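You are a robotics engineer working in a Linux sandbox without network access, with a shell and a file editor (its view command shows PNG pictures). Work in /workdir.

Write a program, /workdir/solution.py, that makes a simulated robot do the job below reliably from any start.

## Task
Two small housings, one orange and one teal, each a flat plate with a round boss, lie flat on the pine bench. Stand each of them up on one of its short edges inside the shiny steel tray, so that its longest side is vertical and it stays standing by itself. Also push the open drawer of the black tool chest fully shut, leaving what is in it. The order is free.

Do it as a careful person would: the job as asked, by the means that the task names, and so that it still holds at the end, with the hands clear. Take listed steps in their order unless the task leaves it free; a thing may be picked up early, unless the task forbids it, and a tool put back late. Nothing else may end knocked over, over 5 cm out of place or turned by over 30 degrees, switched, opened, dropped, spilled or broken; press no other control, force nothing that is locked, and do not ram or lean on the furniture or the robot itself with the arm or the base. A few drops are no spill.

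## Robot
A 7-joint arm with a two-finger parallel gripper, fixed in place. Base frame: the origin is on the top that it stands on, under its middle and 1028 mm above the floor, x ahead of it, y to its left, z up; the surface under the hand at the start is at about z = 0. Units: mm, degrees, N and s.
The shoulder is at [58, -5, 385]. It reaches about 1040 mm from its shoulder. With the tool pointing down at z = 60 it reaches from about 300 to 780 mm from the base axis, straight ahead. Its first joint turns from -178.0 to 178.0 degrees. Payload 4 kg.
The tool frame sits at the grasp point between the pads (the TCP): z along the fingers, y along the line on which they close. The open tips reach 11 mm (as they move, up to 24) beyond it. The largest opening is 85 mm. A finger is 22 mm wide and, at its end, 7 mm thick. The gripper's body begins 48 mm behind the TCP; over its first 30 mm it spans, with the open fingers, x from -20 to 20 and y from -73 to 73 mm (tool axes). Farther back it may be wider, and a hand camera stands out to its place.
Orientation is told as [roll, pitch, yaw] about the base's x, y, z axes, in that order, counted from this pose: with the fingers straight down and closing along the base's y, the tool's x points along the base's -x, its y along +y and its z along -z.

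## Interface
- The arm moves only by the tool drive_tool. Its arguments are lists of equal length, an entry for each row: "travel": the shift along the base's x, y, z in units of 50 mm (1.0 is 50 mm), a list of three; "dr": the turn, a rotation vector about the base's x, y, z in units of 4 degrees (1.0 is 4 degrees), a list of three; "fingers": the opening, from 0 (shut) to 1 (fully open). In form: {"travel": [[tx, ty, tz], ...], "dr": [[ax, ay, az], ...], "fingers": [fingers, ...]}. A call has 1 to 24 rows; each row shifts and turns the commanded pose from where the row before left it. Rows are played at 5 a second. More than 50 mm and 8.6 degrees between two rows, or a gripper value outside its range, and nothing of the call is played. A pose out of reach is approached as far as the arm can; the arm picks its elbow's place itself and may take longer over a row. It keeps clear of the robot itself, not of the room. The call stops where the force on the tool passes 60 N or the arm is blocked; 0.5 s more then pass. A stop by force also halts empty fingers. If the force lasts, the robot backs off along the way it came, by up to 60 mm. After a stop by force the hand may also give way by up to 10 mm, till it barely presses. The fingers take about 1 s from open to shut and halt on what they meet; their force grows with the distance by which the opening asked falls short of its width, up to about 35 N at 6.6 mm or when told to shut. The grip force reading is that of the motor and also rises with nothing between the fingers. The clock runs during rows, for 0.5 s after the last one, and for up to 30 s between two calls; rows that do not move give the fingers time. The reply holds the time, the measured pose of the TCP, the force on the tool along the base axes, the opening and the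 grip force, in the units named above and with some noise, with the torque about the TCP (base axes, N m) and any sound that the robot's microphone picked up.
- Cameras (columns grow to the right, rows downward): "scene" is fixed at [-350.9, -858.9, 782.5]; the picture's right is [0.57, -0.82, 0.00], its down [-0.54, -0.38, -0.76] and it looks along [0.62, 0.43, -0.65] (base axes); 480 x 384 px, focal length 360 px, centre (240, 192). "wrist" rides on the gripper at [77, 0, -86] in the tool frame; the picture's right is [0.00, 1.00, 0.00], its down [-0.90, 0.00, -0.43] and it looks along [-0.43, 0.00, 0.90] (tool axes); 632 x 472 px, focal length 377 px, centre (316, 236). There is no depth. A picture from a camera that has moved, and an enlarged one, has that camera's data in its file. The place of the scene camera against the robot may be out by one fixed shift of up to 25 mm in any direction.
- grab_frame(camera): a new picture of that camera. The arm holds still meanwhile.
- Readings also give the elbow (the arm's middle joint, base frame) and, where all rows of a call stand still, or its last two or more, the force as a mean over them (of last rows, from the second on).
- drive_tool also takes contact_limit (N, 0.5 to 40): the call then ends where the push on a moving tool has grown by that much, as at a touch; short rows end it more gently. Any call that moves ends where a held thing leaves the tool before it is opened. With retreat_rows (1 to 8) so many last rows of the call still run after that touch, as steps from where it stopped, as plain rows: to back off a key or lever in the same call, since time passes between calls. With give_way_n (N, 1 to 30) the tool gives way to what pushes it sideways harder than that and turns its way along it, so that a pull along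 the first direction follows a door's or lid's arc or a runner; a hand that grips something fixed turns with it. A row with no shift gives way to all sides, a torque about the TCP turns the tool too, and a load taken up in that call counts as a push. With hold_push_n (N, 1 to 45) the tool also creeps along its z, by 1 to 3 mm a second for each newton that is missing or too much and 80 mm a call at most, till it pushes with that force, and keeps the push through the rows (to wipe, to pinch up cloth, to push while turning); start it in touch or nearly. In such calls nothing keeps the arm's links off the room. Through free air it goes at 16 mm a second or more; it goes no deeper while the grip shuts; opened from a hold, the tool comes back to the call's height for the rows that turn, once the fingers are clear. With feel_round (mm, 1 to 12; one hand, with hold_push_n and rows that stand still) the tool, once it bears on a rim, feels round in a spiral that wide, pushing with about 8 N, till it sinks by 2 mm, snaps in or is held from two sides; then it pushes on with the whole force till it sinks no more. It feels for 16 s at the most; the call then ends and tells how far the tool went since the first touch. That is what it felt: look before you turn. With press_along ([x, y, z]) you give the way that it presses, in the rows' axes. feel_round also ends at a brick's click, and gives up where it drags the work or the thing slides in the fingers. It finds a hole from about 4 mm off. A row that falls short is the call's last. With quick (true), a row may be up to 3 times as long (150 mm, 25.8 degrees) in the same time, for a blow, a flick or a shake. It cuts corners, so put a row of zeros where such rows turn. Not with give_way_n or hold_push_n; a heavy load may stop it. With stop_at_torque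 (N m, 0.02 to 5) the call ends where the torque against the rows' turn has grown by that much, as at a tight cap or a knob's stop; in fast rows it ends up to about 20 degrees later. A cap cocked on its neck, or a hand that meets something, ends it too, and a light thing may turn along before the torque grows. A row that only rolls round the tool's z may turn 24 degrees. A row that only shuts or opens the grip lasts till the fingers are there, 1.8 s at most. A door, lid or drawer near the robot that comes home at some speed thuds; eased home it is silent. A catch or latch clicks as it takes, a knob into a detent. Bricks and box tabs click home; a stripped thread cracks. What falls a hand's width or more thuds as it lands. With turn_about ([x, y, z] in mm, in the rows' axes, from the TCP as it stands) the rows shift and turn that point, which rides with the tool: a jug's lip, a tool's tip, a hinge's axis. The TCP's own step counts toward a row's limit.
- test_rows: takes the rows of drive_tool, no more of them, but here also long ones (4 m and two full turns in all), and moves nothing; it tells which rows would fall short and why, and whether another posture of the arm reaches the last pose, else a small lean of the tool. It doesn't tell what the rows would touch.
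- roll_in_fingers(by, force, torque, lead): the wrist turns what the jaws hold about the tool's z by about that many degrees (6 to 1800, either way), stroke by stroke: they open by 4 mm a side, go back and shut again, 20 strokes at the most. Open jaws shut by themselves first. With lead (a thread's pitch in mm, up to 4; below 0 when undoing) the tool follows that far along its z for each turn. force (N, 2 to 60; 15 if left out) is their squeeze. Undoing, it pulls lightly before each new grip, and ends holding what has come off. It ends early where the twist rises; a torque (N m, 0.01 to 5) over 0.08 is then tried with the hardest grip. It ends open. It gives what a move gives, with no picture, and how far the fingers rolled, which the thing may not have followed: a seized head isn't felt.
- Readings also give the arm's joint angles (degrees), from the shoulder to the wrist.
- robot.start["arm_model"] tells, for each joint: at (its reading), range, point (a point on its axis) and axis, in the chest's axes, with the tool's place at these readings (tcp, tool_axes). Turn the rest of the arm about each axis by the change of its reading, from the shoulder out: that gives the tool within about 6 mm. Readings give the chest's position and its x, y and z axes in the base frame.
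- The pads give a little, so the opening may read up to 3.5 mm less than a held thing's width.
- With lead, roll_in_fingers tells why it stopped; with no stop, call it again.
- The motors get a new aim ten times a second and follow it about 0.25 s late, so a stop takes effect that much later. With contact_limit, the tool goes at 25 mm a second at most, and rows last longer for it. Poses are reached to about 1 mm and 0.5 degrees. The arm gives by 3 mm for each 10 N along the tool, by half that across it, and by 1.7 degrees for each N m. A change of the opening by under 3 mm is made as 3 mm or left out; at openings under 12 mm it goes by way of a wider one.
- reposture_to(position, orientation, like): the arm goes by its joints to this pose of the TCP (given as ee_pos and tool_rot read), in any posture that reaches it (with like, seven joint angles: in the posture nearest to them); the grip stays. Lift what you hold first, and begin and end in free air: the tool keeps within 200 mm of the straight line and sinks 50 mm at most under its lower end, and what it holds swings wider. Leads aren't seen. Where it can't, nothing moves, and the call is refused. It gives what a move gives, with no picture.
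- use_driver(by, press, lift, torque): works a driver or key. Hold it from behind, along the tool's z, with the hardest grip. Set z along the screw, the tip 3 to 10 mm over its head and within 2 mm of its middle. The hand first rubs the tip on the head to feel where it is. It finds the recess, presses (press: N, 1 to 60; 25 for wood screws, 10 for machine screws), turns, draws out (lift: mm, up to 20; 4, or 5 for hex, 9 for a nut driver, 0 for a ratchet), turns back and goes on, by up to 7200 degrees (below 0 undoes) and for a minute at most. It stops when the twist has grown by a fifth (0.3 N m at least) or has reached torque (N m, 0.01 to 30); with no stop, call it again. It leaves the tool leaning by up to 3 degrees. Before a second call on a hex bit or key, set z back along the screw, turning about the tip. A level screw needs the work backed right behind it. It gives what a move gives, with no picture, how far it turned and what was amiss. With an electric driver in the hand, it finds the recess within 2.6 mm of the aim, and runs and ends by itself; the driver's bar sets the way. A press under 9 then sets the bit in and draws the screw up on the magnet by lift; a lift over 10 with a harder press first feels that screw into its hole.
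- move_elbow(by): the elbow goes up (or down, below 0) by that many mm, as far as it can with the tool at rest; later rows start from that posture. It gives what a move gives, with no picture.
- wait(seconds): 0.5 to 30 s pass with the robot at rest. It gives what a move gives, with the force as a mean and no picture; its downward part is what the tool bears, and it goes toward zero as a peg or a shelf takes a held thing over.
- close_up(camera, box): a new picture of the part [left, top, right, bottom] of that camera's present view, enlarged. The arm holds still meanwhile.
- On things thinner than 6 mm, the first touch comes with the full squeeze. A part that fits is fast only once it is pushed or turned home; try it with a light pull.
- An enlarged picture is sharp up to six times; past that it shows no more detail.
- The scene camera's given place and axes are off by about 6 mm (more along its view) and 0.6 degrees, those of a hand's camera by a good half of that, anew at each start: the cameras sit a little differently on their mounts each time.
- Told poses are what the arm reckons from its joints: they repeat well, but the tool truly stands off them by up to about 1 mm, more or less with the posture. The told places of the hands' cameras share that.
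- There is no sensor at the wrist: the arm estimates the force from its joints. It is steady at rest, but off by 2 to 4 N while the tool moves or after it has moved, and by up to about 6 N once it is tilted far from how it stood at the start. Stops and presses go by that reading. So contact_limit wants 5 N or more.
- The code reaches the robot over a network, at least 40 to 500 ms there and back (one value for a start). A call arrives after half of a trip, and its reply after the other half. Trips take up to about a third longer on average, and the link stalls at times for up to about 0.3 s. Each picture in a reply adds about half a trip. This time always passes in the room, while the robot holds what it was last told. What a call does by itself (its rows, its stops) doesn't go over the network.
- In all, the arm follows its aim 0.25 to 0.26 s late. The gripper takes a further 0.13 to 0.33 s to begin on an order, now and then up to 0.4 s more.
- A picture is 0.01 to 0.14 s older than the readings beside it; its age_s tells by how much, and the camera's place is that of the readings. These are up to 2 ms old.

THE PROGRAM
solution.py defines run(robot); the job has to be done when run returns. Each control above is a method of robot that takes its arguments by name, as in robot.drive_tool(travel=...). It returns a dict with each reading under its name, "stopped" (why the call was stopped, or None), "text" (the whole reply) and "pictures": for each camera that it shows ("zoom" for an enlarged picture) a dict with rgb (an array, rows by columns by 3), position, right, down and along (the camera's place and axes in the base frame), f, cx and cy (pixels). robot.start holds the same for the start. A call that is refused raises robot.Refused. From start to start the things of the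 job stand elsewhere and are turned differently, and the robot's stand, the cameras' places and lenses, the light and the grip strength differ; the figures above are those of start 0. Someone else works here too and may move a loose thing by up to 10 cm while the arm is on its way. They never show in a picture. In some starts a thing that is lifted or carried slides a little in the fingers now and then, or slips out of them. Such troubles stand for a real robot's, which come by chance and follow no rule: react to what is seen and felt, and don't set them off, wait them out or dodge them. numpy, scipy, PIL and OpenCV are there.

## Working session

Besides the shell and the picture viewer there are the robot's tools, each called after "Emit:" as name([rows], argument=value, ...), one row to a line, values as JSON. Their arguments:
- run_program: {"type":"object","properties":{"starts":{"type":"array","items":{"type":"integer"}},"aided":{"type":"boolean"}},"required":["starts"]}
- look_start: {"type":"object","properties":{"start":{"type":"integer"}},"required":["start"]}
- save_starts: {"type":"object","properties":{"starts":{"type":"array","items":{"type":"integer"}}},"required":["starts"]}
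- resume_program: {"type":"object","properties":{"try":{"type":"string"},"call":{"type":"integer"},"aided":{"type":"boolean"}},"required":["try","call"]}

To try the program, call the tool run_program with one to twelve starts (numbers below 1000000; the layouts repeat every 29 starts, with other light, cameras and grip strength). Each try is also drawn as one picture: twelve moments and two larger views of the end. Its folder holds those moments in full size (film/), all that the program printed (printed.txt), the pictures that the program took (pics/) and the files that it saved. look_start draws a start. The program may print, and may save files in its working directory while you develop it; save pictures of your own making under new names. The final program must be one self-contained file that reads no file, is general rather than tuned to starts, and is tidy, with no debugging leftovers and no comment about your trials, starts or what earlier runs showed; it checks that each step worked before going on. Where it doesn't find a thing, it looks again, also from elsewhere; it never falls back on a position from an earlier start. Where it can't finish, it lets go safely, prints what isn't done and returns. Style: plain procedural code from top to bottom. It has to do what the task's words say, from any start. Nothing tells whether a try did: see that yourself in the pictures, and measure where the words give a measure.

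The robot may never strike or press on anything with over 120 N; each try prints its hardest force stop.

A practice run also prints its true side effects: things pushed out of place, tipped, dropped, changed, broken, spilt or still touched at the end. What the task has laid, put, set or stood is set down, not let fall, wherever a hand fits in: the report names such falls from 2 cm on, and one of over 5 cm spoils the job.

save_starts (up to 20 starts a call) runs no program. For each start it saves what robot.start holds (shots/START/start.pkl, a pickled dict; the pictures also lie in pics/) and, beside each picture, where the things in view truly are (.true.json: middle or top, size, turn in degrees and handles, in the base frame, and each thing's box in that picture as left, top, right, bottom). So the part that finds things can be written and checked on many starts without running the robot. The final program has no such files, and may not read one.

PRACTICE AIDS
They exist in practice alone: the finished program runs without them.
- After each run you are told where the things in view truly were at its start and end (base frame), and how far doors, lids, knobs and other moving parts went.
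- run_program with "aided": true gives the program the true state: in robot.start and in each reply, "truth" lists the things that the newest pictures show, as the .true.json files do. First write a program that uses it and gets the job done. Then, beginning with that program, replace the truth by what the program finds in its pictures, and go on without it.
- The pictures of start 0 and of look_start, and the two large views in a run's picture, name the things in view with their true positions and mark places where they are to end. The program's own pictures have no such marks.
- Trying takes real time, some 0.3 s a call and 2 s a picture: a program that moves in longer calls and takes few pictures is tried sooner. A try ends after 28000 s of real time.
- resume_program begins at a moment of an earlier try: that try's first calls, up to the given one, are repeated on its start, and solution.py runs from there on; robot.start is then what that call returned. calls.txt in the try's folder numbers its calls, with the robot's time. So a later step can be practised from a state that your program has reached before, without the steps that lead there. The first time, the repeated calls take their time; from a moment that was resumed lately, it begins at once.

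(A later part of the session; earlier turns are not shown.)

Emit:
run_program(starts=[4089,4090,4091,4092,4093,4094,4095,4096,4097,4098])

```text
start 4089: the program ran to its end; ended at 257 s after 116 calls; force stops 0; side effects: none; picture: runs/022_start4089/film.png
truly, at the start (base frame, mm): orange printed housing middle [455.0, -132.0, 10.0], turned 174.0 degrees; screw tray top [270.0, -410.0, 4.0], turned 180.0 degrees; teal printed housing middle [82.0, -259.0, 10.0], turned 90.0 degrees; tool chest tape drawer middle [284.0, -880.0, 38.0], slid to 120.0 (shut 0.0, open 242.0); blue tape roll middle [569.0, -178.0, 390.0], turned -93.0 degrees; teal tape roll middle [568.0, -97.0, 390.0], turned -88.0 degrees; rubber mallet middle [610.0, -190.0, 626.0], turned 179.0 degrees; tape measure middle [450.0, -250.0, 33.0], turned -150.0 degrees; screw tray middle [270.0, -410.0, 20.0], turned 180.0 degrees; spanner middle [610.0, -114.0, 491.0], turned 168.0 degrees; green tape roll middle [569.0, -17.0, 390.0], turned -94.0 degrees; red tape roll middle [241.0, -610.0, 30.0], turned -88.0 degrees
truly, at the end (base frame, mm): orange printed housing middle [314.0, -411.0, 29.0], turned 19.0 degrees; screw tray top [270.0, -410.0, 4.0], turned -180.0 degrees; teal printed housing middle [227.0, -411.0, 29.0], turned 176.0 degrees; tool chest tape drawer middle [404.0, -880.0, 38.0], slid to 0.0 (shut 0.0, open 242.0); screw tray middle [270.0, -410.0, 20.0], turned -180.0 degrees; tape measure middle [450.0, -250.0, 33.0], turned -150.0 degrees
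truly, parts that move: tool chest tape drawer slides from 0 (shut) to 242 (open) mm: 120 at the start, 0 to 120 on the way, 0 at the end; tool chest wrench drawer slides from 0 (shut) to 242 (open) mm: 0 at the start, 0 to 0 on the way, 0 at the end; tool chest bit drawer slides from 0 (shut) to 242 (open) mm: 0 at the start, 0 to 0 on the way, 0 at the end; tool chest socket drawer slides from 0 (shut) to 242 (open) mm: 0 at the start, 0 to 0 on the way, 0 at the end; tool chest driver drawer slides from 0 (shut) to 242 (open) mm: 0 at the start, 0 to 0 on the way, 0 at the end
Done: drawer shut, both housings stand in the tray.

start 4090: the program ran to its end; ended at 200 s after 88 calls; force stops 0; side effects: none; picture: runs/022_start4090/film.png
truly, at the start (base frame, mm): orange printed housing middle [308.0, -8.0, 10.0], turned -10.0 degrees; screw tray top [552.0, -99.0, 4.0], turned -135.0 degrees; teal printed housing middle [314.0, 102.0, 10.0], turned -74.0 degrees; tool chest tape drawer middle [894.0, -422.0, 38.0], slid to 120.0 (shut 0.0, open 242.0); tape measure middle [565.0, 142.0, 33.0], turned -105.0 degrees; screw tray middle [552.0, -99.0, 20.0], turned -135.0 degrees; pliers middle [354.0, 294.0, 8.0], turned -125.0 degrees
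truly, at the end (base frame, mm): orange printed housing middle [581.0, -67.0, 29.0], turned -136.0 degrees; screw tray top [552.0, -99.0, 4.0], turned -135.0 degrees; teal printed housing middle [523.0, -128.0, 29.0], turned 58.0 degrees; tool chest tape drawer middle [978.0, -337.0, 38.0], slid to 0.0 (shut 0.0, open 242.0); screw tray middle [552.0, -99.0, 20.0], turned -135.0 degrees; tape measure middle [565.0, 142.0, 33.0], turned -105.0 degrees; pliers middle [354.0, 294.0, 8.0], turned -125.0 degrees
truly, parts that move: tool chest tape drawer slides from 0 (shut) to 242 (open) mm: 120 at the start, -0 to 120 on the way, 0 at the end; tool chest bit drawer slides from 0 (shut) to 242 (open) mm: 0 at the start, 0 to 0 on the way, 0 at the end; tool chest wrench drawer slides from 0 (shut) to 242 (open) mm: 0 at the start, 0 to 0 on the way, 0 at the end; tool chest driver drawer slides from 0 (shut) to 242 (open) mm: 0 at the start, 0 to 0 on the way, 0 at the end; tool chest socket drawer slides from 0 (shut) to 242 (open) mm: 0 at the start, 0 to 0 on the way, 0 at the end
Done: drawer shut, both housings stand in the tray.

start 4091: the program ran to its end; ended at 285 s after 115 calls; force stops 0; side effects: none; picture: runs/022_start4091/film.png
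truly, at the start (base frame, mm): orange printed housing middle [78.0, 260.0, 10.0], turned 140.0 degrees; screw tray top [410.0, 43.0, 4.0], turned -135.0 degrees; teal printed housing middle [529.0, 144.0, 10.0], turned -171.0 degrees; tool chest tape drawer middle [752.0, -280.0, 38.0], slid to 120.0 (shut 0.0, open 242.0); red tape roll middle [531.0, -119.0, 30.0], turned -43.0 degrees; orange tape roll middle [582.0, -180.0, 30.0], turned -46.0 degrees; yellow tape roll middle [638.0, -231.0, 30.0], turned -46.0 degrees; forty grit flap disc middle [645.0, -66.0, 26.0], turned -44.0 degrees; tool chest socket drawer middle [841.0, -191.0, 254.0], slid to 0.0 (shut 0.0, open 242.0); green tape roll middle [687.0, -291.0, 30.0], turned -45.0 degrees; tool chest wrench drawer middle [841.0, -191.0, 204.0], slid to 0.0 (shut 0.0, open 242.0); sixty grit flap disc middle [735.0, -164.0, 26.0], turned -45.0 degrees; tool chest bit drawer middle [841.0, -191.0, 154.0], slid to 0.0 (shut 0.0, open 242.0); screw tray middle [410.0, 43.0, 20.0], turned -135.0 degrees; tool chest lid middle [877.0, -155.0, 362.0], turned to -0.0 degrees (shut 0.0, open 80.0); tool chest driver drawer middle [841.0, -191.0, 104.0], slid to 0.0 (shut 0.0, open 242.0)
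truly, at the end (base frame, mm): orange printed housing middle [427.0, 85.0, 29.0], turned 156.0 degrees; screw tray top [410.0, 42.0, 4.0], turned -135.0 degrees; teal printed housing middle [377.0, 17.0, 29.0], turned 123.0 degrees; tool chest tape drawer middle [837.0, -195.0, 38.0], slid to 0.0 (shut 0.0, open 242.0); screw tray middle [410.0, 42.0, 20.0], turned -135.0 degrees; tape measure middle [424.0, 283.0, 33.0], turned -105.0 degrees; blue tape roll middle [457.0, 418.0, 390.0], turned -48.0 degrees; teal tape roll middle [399.0, 475.0, 390.0], turned -43.0 degrees
truly, parts that move: tool chest tape drawer slides from 0 (shut) to 242 (open) mm: 120 at the start, 0 to 120 on the way, 0 at the end; tool chest socket drawer slides from 0 (shut) to 242 (open) mm: 0 at the start, 0 to 0 on the way, 0 at the end; tool chest wrench drawer slides from 0 (shut) to 242 (open) mm: 0 at the start, 0 to 0 on the way, 0 at the end; tool chest bit drawer slides from 0 (shut) to 242 (open) mm: 0 at the start, 0 to 0 on the way, 0 at the end; tool chest lid turns from 0 (shut) to 80 (open) degrees: -0 at the start, -0 to -0 on the way, -0 at the end; tool chest driver drawer slides from 0 (shut) to 242 (open) mm: 0 at the start, 0 to 0 on the way, 0 at the end
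Done: drawer shut, both housings stand in the tray.

start 4092: the program ran to its end; ended at 234 s after 102 calls; force stops 0; side effects: none; picture: runs/022_start4092/film.png
truly, at the start (base frame, mm): orange printed housing middle [236.0, -157.0, 10.0], turned 171.0 degrees; screw tray top [270.0, -410.0, 4.0], turned 180.0 degrees; teal printed housing middle [146.0, -271.0, 10.0], turned 40.0 degrees; tool chest tape drawer middle [283.0, -880.0, 38.0], slid to 120.0 (shut 0.0, open 242.0)
truly, at the end (base frame, mm): orange printed housing middle [313.0, -393.0, 29.0], turned -53.0 degrees; screw tray top [270.0, -410.0, 4.0], turned 180.0 degrees; teal printed housing middle [222.0, -410.0, 29.0], turned -106.0 degrees; tool chest tape drawer middle [403.0, -880.0, 38.0], slid to 0.0 (shut 0.0, open 242.0); screw tray middle [270.0, -410.0, 20.0], turned 180.0 degrees; tape measure middle [450.0, -250.0, 33.0], turned -150.0 degrees; blue tape roll middle [569.0, -178.0, 390.0], turned -93.0 degrees; teal tape roll middle [568.0, -97.0, 390.0], turned -88.0 degrees; pliers middle [408.0, 7.0, 8.0], turned -170.0 degrees
truly, parts that move: tool chest tape drawer slides from 0 (shut) to 242 (open) mm: 120 at the start, -0 to 120 on the way, 0 at the end; tool chest wrench drawer slides from 0 (shut) to 242 (open) mm: 0 at the start, 0 to 0 on the way, 0 at the end; tool chest bit drawer slides from 0 (shut) to 242 (open) mm: 0 at the start, 0 to 0 on the way, 0 at the end; tool chest socket drawer slides from 0 (shut) to 242 (open) mm: 0 at the start, 0 to 0 on the way, 0 at the end; tool chest driver drawer slides from 0 (shut) to 242 (open) mm: 0 at the start, 0 to 0 on the way, 0 at the end
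Done: drawer shut, both housings stand in the tray.

start 4093: the program ran to its end; ended at 320 s after 130 calls; force stops 0; side effects: none; picture: runs/022_start4093/film.png
truly, at the start (base frame, mm): orange printed housing middle [400.0, -124.0, 10.0], turned -52.0 degrees; screw tray top [552.0, -99.0, 4.0], turned -135.0 degrees; teal printed housing middle [277.0, 83.0, 10.0], turned -62.0 degrees; tool chest tape drawer middle [893.0, -422.0, 38.0], slid to 120.0 (shut 0.0, open 242.0)
truly, at the end (base frame, mm): orange printed housing middle [582.0, -68.0, 29.0], turned -155.0 degrees; screw tray top [552.0, -99.0, 4.0], turned -135.0 degrees; teal printed housing middle [522.0, -126.0, 29.0], turned 58.0 degrees; tool chest tape drawer middle [978.0, -337.0, 38.0], slid to 0.0 (shut 0.0, open 242.0); screw tray middle [552.0, -99.0, 20.0], turned -135.0 degrees; tape measure middle [565.0, 142.0, 33.0], turned -105.0 degrees
truly, parts that move: tool chest tape drawer slides from 0 (shut) to 242 (open) mm: 120 at the start, -0 to 120 on the way, 0 at the end; tool chest wrench drawer slides from 0 (shut) to 242 (open) mm: 0 at the start, 0 to 0 on the way, 0 at the end; tool chest bit drawer slides from 0 (shut) to 242 (open) mm: 0 at the start, 0 to 0 on the way, 0 at the end; tool chest socket drawer slides from 0 (shut) to 242 (open) mm: 0 at the start, 0 to 0 on the way, 0 at the end; tool chest driver drawer slides from 0 (shut) to 242 (open) mm: 0 at the start, 0 to 0 on the way, 0 at the end
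The teal housing has slipped out of the fingers.
Done: drawer shut, both housings stand in the tray.

start 4094: the program ran to its end; ended at 563 s after 224 calls; force stops 0; side effects: none; picture: runs/022_start4094/film.png
truly, at the start (base frame, mm): orange printed housing middle [388.0, -28.0, 10.0], turned -123.0 degrees; screw tray top [516.0, -64.0, 4.0], turned -135.0 degrees; teal printed housing middle [436.0, 152.0, 10.0], turned 28.0 degrees; tool chest tape drawer middle [858.0, -386.0, 38.0], slid to 120.0 (shut 0.0, open 242.0); red tape roll middle [637.0, -225.0, 30.0], turned -43.0 degrees; orange tape roll middle [688.0, -286.0, 30.0], turned -46.0 degrees; yellow tape roll middle [744.0, -337.0, 30.0], turned -46.0 degrees; green tape roll middle [793.0, -398.0, 30.0], turned -45.0 degrees; screw tray middle [516.0, -64.0, 20.0], turned -135.0 degrees; forty grit flap disc middle [751.0, -172.0, 26.0], turned -44.0 degrees
truly, at the end (base frame, mm): orange printed housing middle [544.0, -36.0, 29.0], turned 41.0 degrees; screw tray top [517.0, -64.0, 4.0], turned -134.0 degrees; teal printed housing middle [488.0, -92.0, 29.0], turned -116.0 degrees; tool chest tape drawer middle [943.0, -301.0, 38.0], slid to 0.0 (shut 0.0, open 242.0); screw tray middle [517.0, -64.0, 20.0], turned -134.0 degrees; tape measure middle [530.0, 177.0, 33.0], turned -105.0 degrees; pliers middle [318.0, 329.0, 8.0], turned -125.0 degrees
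truly, parts that move: tool chest tape drawer slides from 0 (shut) to 242 (open) mm: 120 at the start, 0 to 120 on the way, 0 at the end; tool chest wrench drawer slides from 0 (shut) to 242 (open) mm: 0 at the start, 0 to 0 on the way, 0 at the end; tool chest bit drawer slides from 0 (shut) to 242 (open) mm: 0 at the start, 0 to 0 on the way, 0 at the end; tool chest socket drawer slides from 0 (shut) to 242 (open) mm: 0 at the start, 0 to 0 on the way, 0 at the end; tool chest driver drawer slides from 0 (shut) to 242 (open) mm: 0 at the start, 0 to 0 on the way, 0 at the end
The orange housing has slipped out of the fingers.
The orange housing has slipped out of the fingers.
The teal housing has slid in the fingers.
The teal housing has slipped out of the fingers.
The teal housing has slipped out of the fingers.
Done: drawer shut, both housings stand in the tray.

start 4095: the program ran to its end; ended at 274 s after 107 calls; force stops 0; side effects: none; picture: runs/022_start4095/film.png
truly, at the start (base frame, mm): orange printed housing middle [348.0, 222.0, 10.0], turned -173.0 degrees; screw tray top [481.0, -28.0, 4.0], turned -135.0 degrees; teal printed housing middle [367.0, 14.0, 10.0], turned -80.0 degrees; tool chest tape drawer middle [823.0, -351.0, 38.0], slid to 120.0 (shut 0.0, open 242.0); blue tape roll middle [528.0, 347.0, 390.0], turned -48.0 degrees; tape measure middle [495.0, 212.0, 33.0], turned -105.0 degrees; rubber mallet middle [566.0, 368.0, 626.0], turned -136.0 degrees; pliers middle [283.0, 364.0, 8.0], turned -125.0 degrees; screw tray middle [481.0, -28.0, 20.0], turned -135.0 degrees
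truly, at the end (base frame, mm): orange printed housing middle [511.0, 5.0, 29.0], turned -101.0 degrees; screw tray top [481.0, -28.0, 4.0], turned -135.0 degrees; teal printed housing middle [457.0, -52.0, 29.0], turned -121.0 degrees; tool chest tape drawer middle [908.0, -266.0, 38.0], slid to 0.0 (shut 0.0, open 242.0); screw tray middle [481.0, -28.0, 20.0], turned -135.0 degrees; tape measure middle [495.0, 212.0, 33.0], turned -105.0 degrees
truly, parts that move: tool chest tape drawer slides from 0 (shut) to 242 (open) mm: 120 at the start, 0 to 120 on the way, 0 at the end; tool chest wrench drawer slides from 0 (shut) to 242 (open) mm: 0 at the start, 0 to 0 on the way, 0 at the end; tool chest bit drawer slides from 0 (shut) to 242 (open) mm: 0 at the start, 0 to 0 on the way, 0 at the end; tool chest socket drawer slides from 0 (shut) to 242 (open) mm: 0 at the start, 0 to 0 on the way, 0 at the end; tool chest driver drawer slides from 0 (shut) to 242 (open) mm: 0 at the start, 0 to 0 on the way, 0 at the end; tool chest lid turns from 0 (shut) to 80 (open) degrees: -0 at the start, -0 to -0 on the way, -0 at the end
Done: drawer shut, both housings stand in the tray.

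start 4096: the program ran to its end; ended at 292 s after 132 calls; force stops 0; side effects: none; picture: runs/022_start4096/film.png
truly, at the start (base frame, mm): orange printed housing middle [292.0, 568.0, 10.0], turned -46.0 degrees; screw tray top [360.0, 320.0, 4.0], turned -90.0 degrees; teal printed housing middle [68.0, 267.0, 10.0], turned -101.0 degrees; tool chest tape drawer middle [830.0, 333.0, 38.0], slid to 120.0 (shut 0.0, open 242.0)
truly, at the end (base frame, mm): orange printed housing middle [359.0, 361.0, 29.0], turned -105.0 degrees; screw tray top [360.0, 320.0, 4.0], turned -90.0 degrees; teal printed housing middle [357.0, 278.0, 29.0], turned -61.0 degrees; tool chest tape drawer middle [830.0, 453.0, 38.0], slid to 0.0 (shut 0.0, open 242.0); screw tray middle [360.0, 320.0, 20.0], turned -90.0 degrees; tape measure middle [200.0, 500.0, 33.0], turned -60.0 degrees; blue tape roll middle [128.0, 619.0, 390.0], turned -3.0 degrees; teal tape roll middle [47.0, 618.0, 390.0], turned 2.0 degrees; pliers middle [-57.0, 458.0, 8.0], turned -80.0 degrees
truly, parts that move: tool chest tape drawer slides from 0 (shut) to 242 (open) mm: 120 at the start, -0 to 120 on the way, 0 at the end; tool chest driver drawer slides from 0 (shut) to 242 (open) mm: 0 at the start, 0 to 0 on the way, 0 at the end; tool chest bit drawer slides from 0 (shut) to 242 (open) mm: 0 at the start, 0 to 0 on the way, 0 at the end; tool chest wrench drawer slides from 0 (shut) to 242 (open) mm: 0 at the start, 0 to 0 on the way, 0 at the end; tool chest socket drawer slides from 0 (shut) to 242 (open) mm: 0 at the start, 0 to 0 on the way, 0 at the end; tool chest lid turns from 0 (shut) to 80 (open) degrees: -0 at the start, -0 to -0 on the way, -0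 at the end
The orange housing has slipped out of the fingers.
Done: drawer shut, both housings stand in the tray.

start 4097: the program ran to its end; ended at 543 s after 235 calls; force stops 0; side effects: none; picture: runs/022_start4097/film.png
truly, at the start (base frame, mm): orange printed housing middle [245.0, 180.0, 10.0], turned 30.0 degrees; screw tray top [445.0, 7.0, 4.0], turned -135.0 degrees; teal printed housing middle [597.0, 114.0, 10.0], turned -151.0 degrees; tool chest tape drawer middle [787.0, -316.0, 38.0], slid to 120.0 (shut 0.0, open 242.0); tape measure middle [459.0, 248.0, 33.0], turned -105.0 degrees; screw tray middle [445.0, 7.0, 20.0], turned -135.0 degrees; pliers middle [248.0, 400.0, 8.0], turned -125.0 degrees
truly, at the end (base frame, mm): orange printed housing middle [462.0, 54.0, 29.0], turned -106.0 degrees; screw tray top [445.0, 7.0, 4.0], turned -135.0 degrees; teal printed housing middle [423.0, -16.0, 29.0], turned -78.0 degrees; tool chest tape drawer middle [872.0, -231.0, 38.0], slid to 0.0 (shut 0.0, open 242.0); screw tray middle [445.0, 7.0, 20.0], turned -135.0 degrees; tape measure middle [459.0, 248.0, 33.0], turned -105.0 degrees
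truly, parts that move: tool chest tape drawer slides from 0 (shut) to 242 (open) mm: 120 at the start, -0 to 120 on the way, 0 at the end; tool chest driver drawer slides from 0 (shut) to 242 (open) mm: 0 at the start, 0 to 0 on the way, 0 at the end; tool chest bit drawer slides from 0 (shut) to 242 (open) mm: 0 at the start, 0 to 0 on the way, 0 at the end; tool chest wrench drawer slides from 0 (shut) to 242 (open) mm: 0 at the start, 0 to 0 on the way, 0 at the end; tool chest socket drawer slides from 0 (shut) to 242 (open) mm: 0 at the start, 0 to 0 on the way, 0 at the end; tool chest lid turns from 0 (shut) to 80 (open) degrees: -0 at the start, -0 to -0 on the way, -0 at the end
The teal housing has slid in the fingers.
The teal housing has slipped out of the fingers.
The teal housing has slipped out of the fingers.
The teal housing has slipped out of the fingers.
Done: drawer shut, both housings stand in the tray.

start 4098: the program ran to its end; ended at 261 s after 122 calls; force stops 0; side effects: none; picture: runs/022_start4098/film.png
truly, at the start (base frame, mm): orange printed housing middle [295.0, 231.0, 10.0], turned -22.0 degrees; screw tray top [445.0, 7.0, 4.0], turned -135.0 degrees; teal printed housing middle [265.0, 128.0, 10.0], turned 10.0 degrees; tool chest tape drawer middle [787.0, -316.0, 38.0], slid to 120.0 (shut 0.0, open 242.0); red tape roll middle [567.0, -155.0, 30.0], turned -43.0 degrees; orange tape roll middle [617.0, -216.0, 30.0], turned -46.0 degrees; screw tray middle [445.0, 7.0, 20.0], turned -135.0 degrees; forty grit flap disc middle [681.0, -102.0, 26.0], turned -44.0 degrees; tool chest socket drawer middle [877.0, -226.0, 254.0], slid to 0.0 (shut 0.0, open 242.0); yellow tape roll middle [673.0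, -267.0, 30.0], turned -46.0 degrees; tool chest lid middle [913.0, -190.0, 362.0], turned to -0.0 degrees (shut 0.0, open 80.0); tool chest wrench drawer middle [877.0, -226.0, 204.0], slid to 0.0 (shut 0.0, open 242.0); sixty grit flap disc middle [770.0, -200.0, 26.0], turned -45.0 degrees; tool chest bit drawer middle [877.0, -226.0, 154.0], slid to 0.0 (shut 0.0, open 242.0)
truly, at the end (base frame, mm): orange printed housing middle [455.0, 44.0, 29.0], turned -45.0 degrees; screw tray top [445.0, 7.0, 4.0], turned -135.0 degrees; teal printed housing middle [416.0, -20.0, 29.0], turned 131.0 degrees; tool chest tape drawer middle [872.0, -231.0, 38.0], slid to 0.0 (shut 0.0, open 242.0); screw tray middle [445.0, 7.0, 20.0], turned -135.0 degrees; tape measure middle [459.0, 248.0, 33.0], turned -105.0 degrees; blue tape roll middle [492.0, 383.0, 390.0], turned -48.0 degrees; pliers middle [248.0, 400.0, 8.0], turned -125.0 degrees; teal tape roll middle [435.0, 440.0, 390.0], turned -43.0 degrees
truly, parts that move: tool chest tape drawer slides from 0 (shut) to 242 (open) mm: 120 at the start, 0 to 120 on the way, 0 at the end; tool chest socket drawer slides from 0 (shut) to 242 (open) mm: 0 at the start, 0 to 0 on the way, 0 at the end; tool chest lid turns from 0 (shut) to 80 (open) degrees: -0 at the start, -0 to -0 on the way, -0 at the end; tool chest wrench drawer slides from 0 (shut) to 242 (open) mm: 0 at the start, 0 to 0 on the way, 0 at the end; tool chest bit drawer slides from 0 (shut) to 242 (open) mm: 0 at the start, 0 to 0 on the way, 0 at the end; tool chest driver drawer slides from 0 (shut) to 242 (open) mm: 0 at the start, 0 to 0 on the way, 0 at the end
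The orange housing has slipped out of the fingers.
The orange housing has slipped out of the fingers.
Done: drawer shut, both housings stand in the tray.
```

View /workdir/runs/022_start4094/film.png

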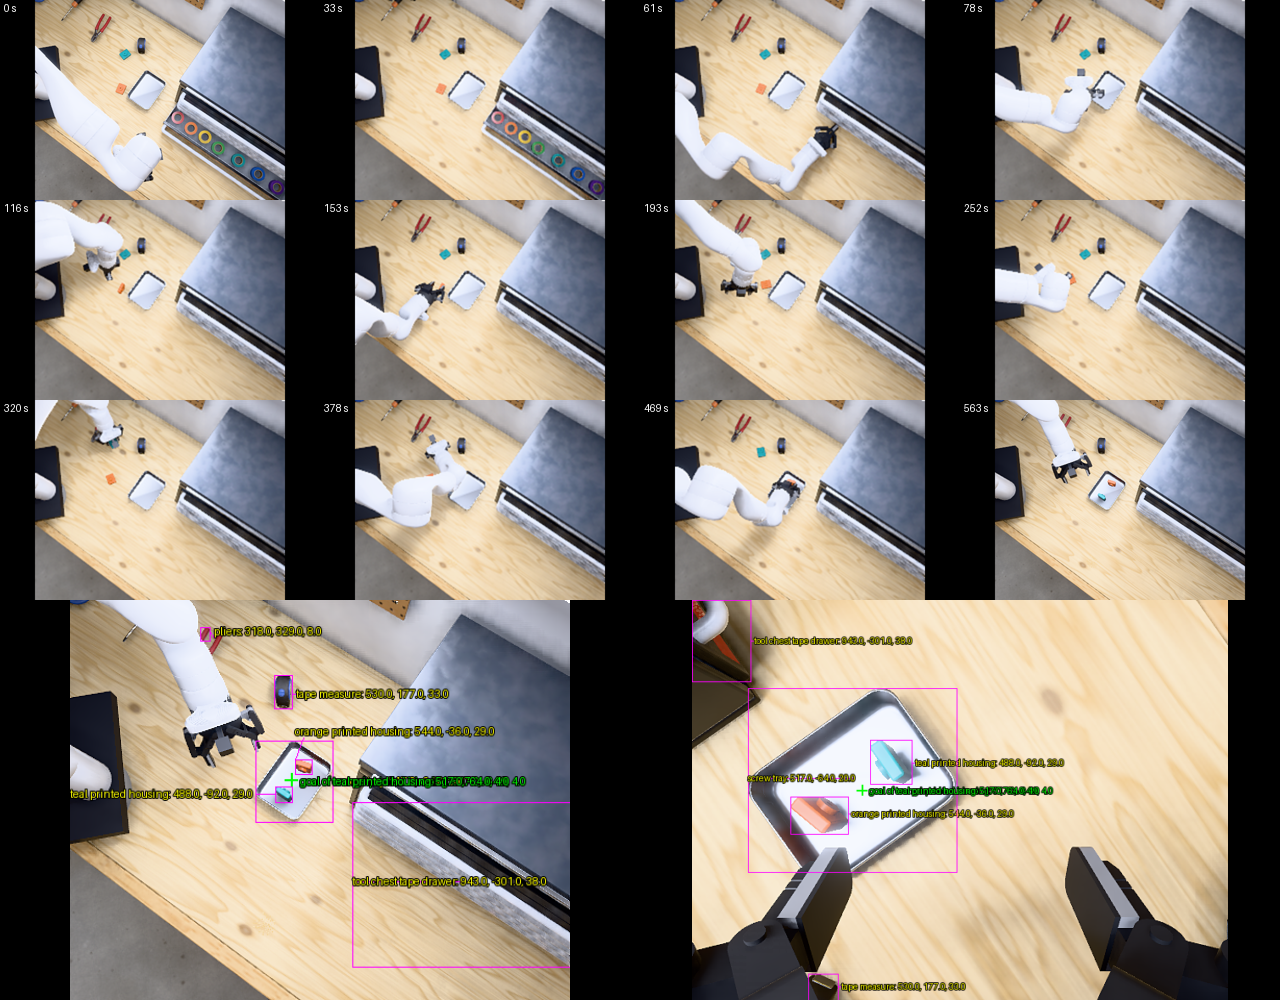

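View /workdir/runs/022_start4097/film.png

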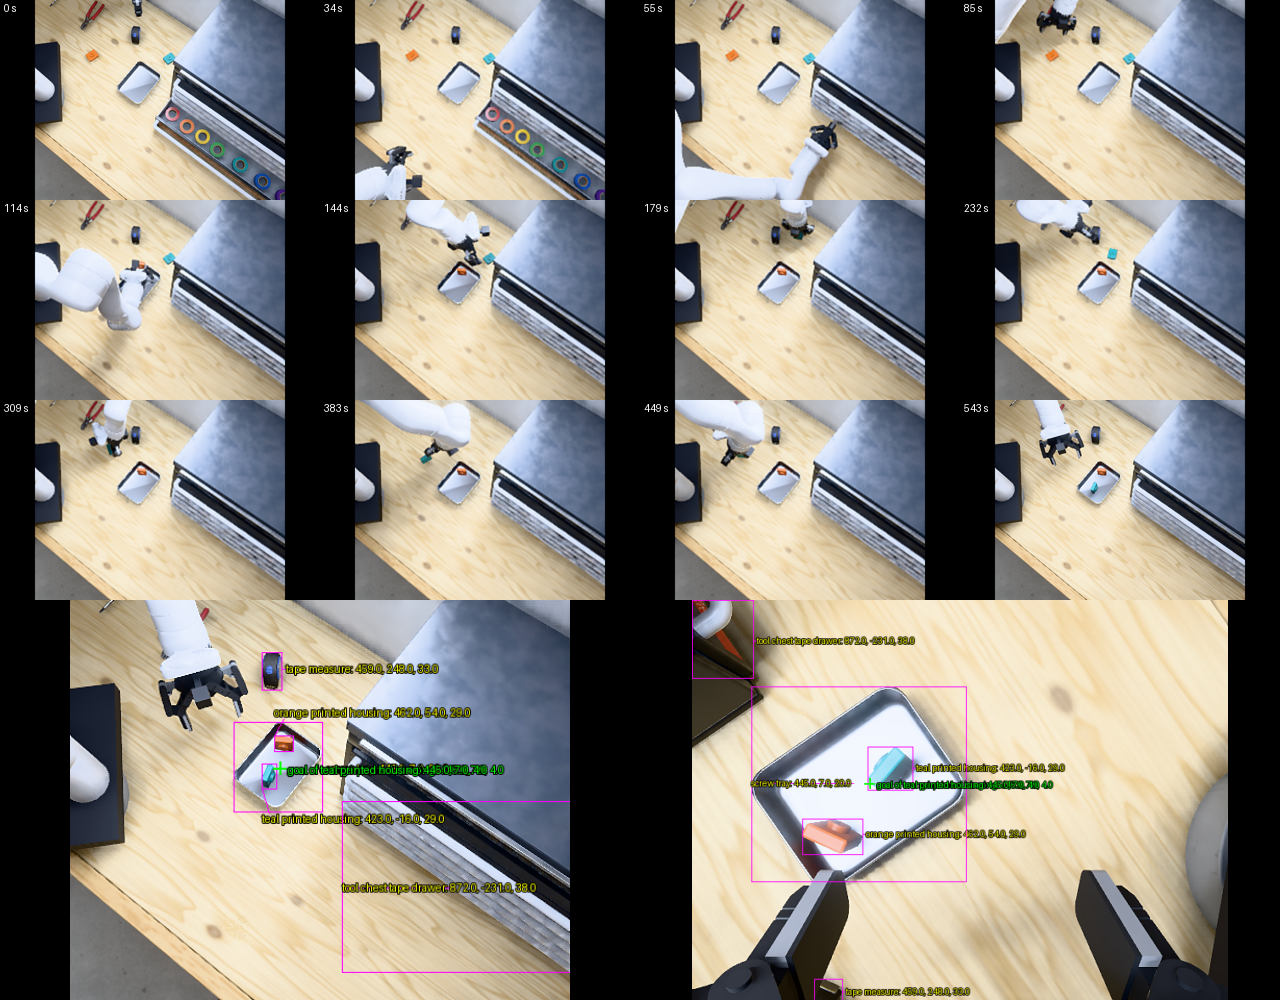

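```bash
cd /workdir && for d in runs/020_* runs/021_* runs/022_*; do echo "$d slipped=$(grep -c 'slipped out' $d/printed.txt) slid=$(grep -c 'has slid' $d/printed.txt) done=$(grep -c '^Done' $d/printed.txt)"; done; echo; grep -nE "open\(|pickle|imwrite|np\.save|np\.load|truth|import " solution.py; echo; grep -nE "#.*(start [0-9]|trial|earlier run|try [0-9])" solution.py
```

```text
runs/020_start4070 slipped=0 slid=0 done=1
runs/020_start4071 slipped=0 slid=1 done=1
runs/020_start4072 slipped=2 slid=1 done=1
runs/020_start4073 slipped=0 slid=0 done=1
runs/020_start4074 slipped=1 slid=0 done=1
runs/020_start4075 slipped=1 slid=2 done=1
runs/020_start4076 slipped=0 slid=0 done=1
runs/020_start4077 slipped=0 slid=0 done=1
runs/020_start4078 slipped=0 slid=0 done=1
runs/020_start4079 slipped=0 slid=0 done=1
runs/021_start4080 slipped=0 slid=0 done=1
runs/021_start4081 slipped=0 slid=1 done=1
runs/021_start4082 slipped=0 slid=0 done=1
runs/021_start4083 slipped=0 slid=1 done=1
runs/021_start4084 slipped=0 slid=0 done=1
runs/021_start4085 slipped=0 slid=2 done=1
runs/021_start4086 slipped=0 slid=0 done=1
runs/021_start4087 slipped=0 slid=1 done=1
runs/021_start4088 slipped=0 slid=0 done=1
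runs/022_start4089 slipped=0 slid=0 done=1
runs/022_start4090 slipped=0 slid=0 done=1
runs/022_start4091 slipped=0 slid=0 done=1
runs/022_start4092 slipped=0 slid=0 done=1
runs/022_start4093 slipped=1 slid=0 done=1
runs/022_start4094 slipped=4 slid=1 done=1
runs/022_start4095 slipped=0 slid=0 done=1
runs/022_start4096 slipped=1 slid=0 done=1
runs/022_start4097 slipped=3 slid=1 done=1
runs/022_start4098 slipped=2 slid=0 done=1

6:import itertools
8:import cv2
9:import numpy as np
10:from scipy import linalg, ndimage, optimize
11:from scipy.sparse import csgraph
12:from scipy.spatial.transform import Rotation
```

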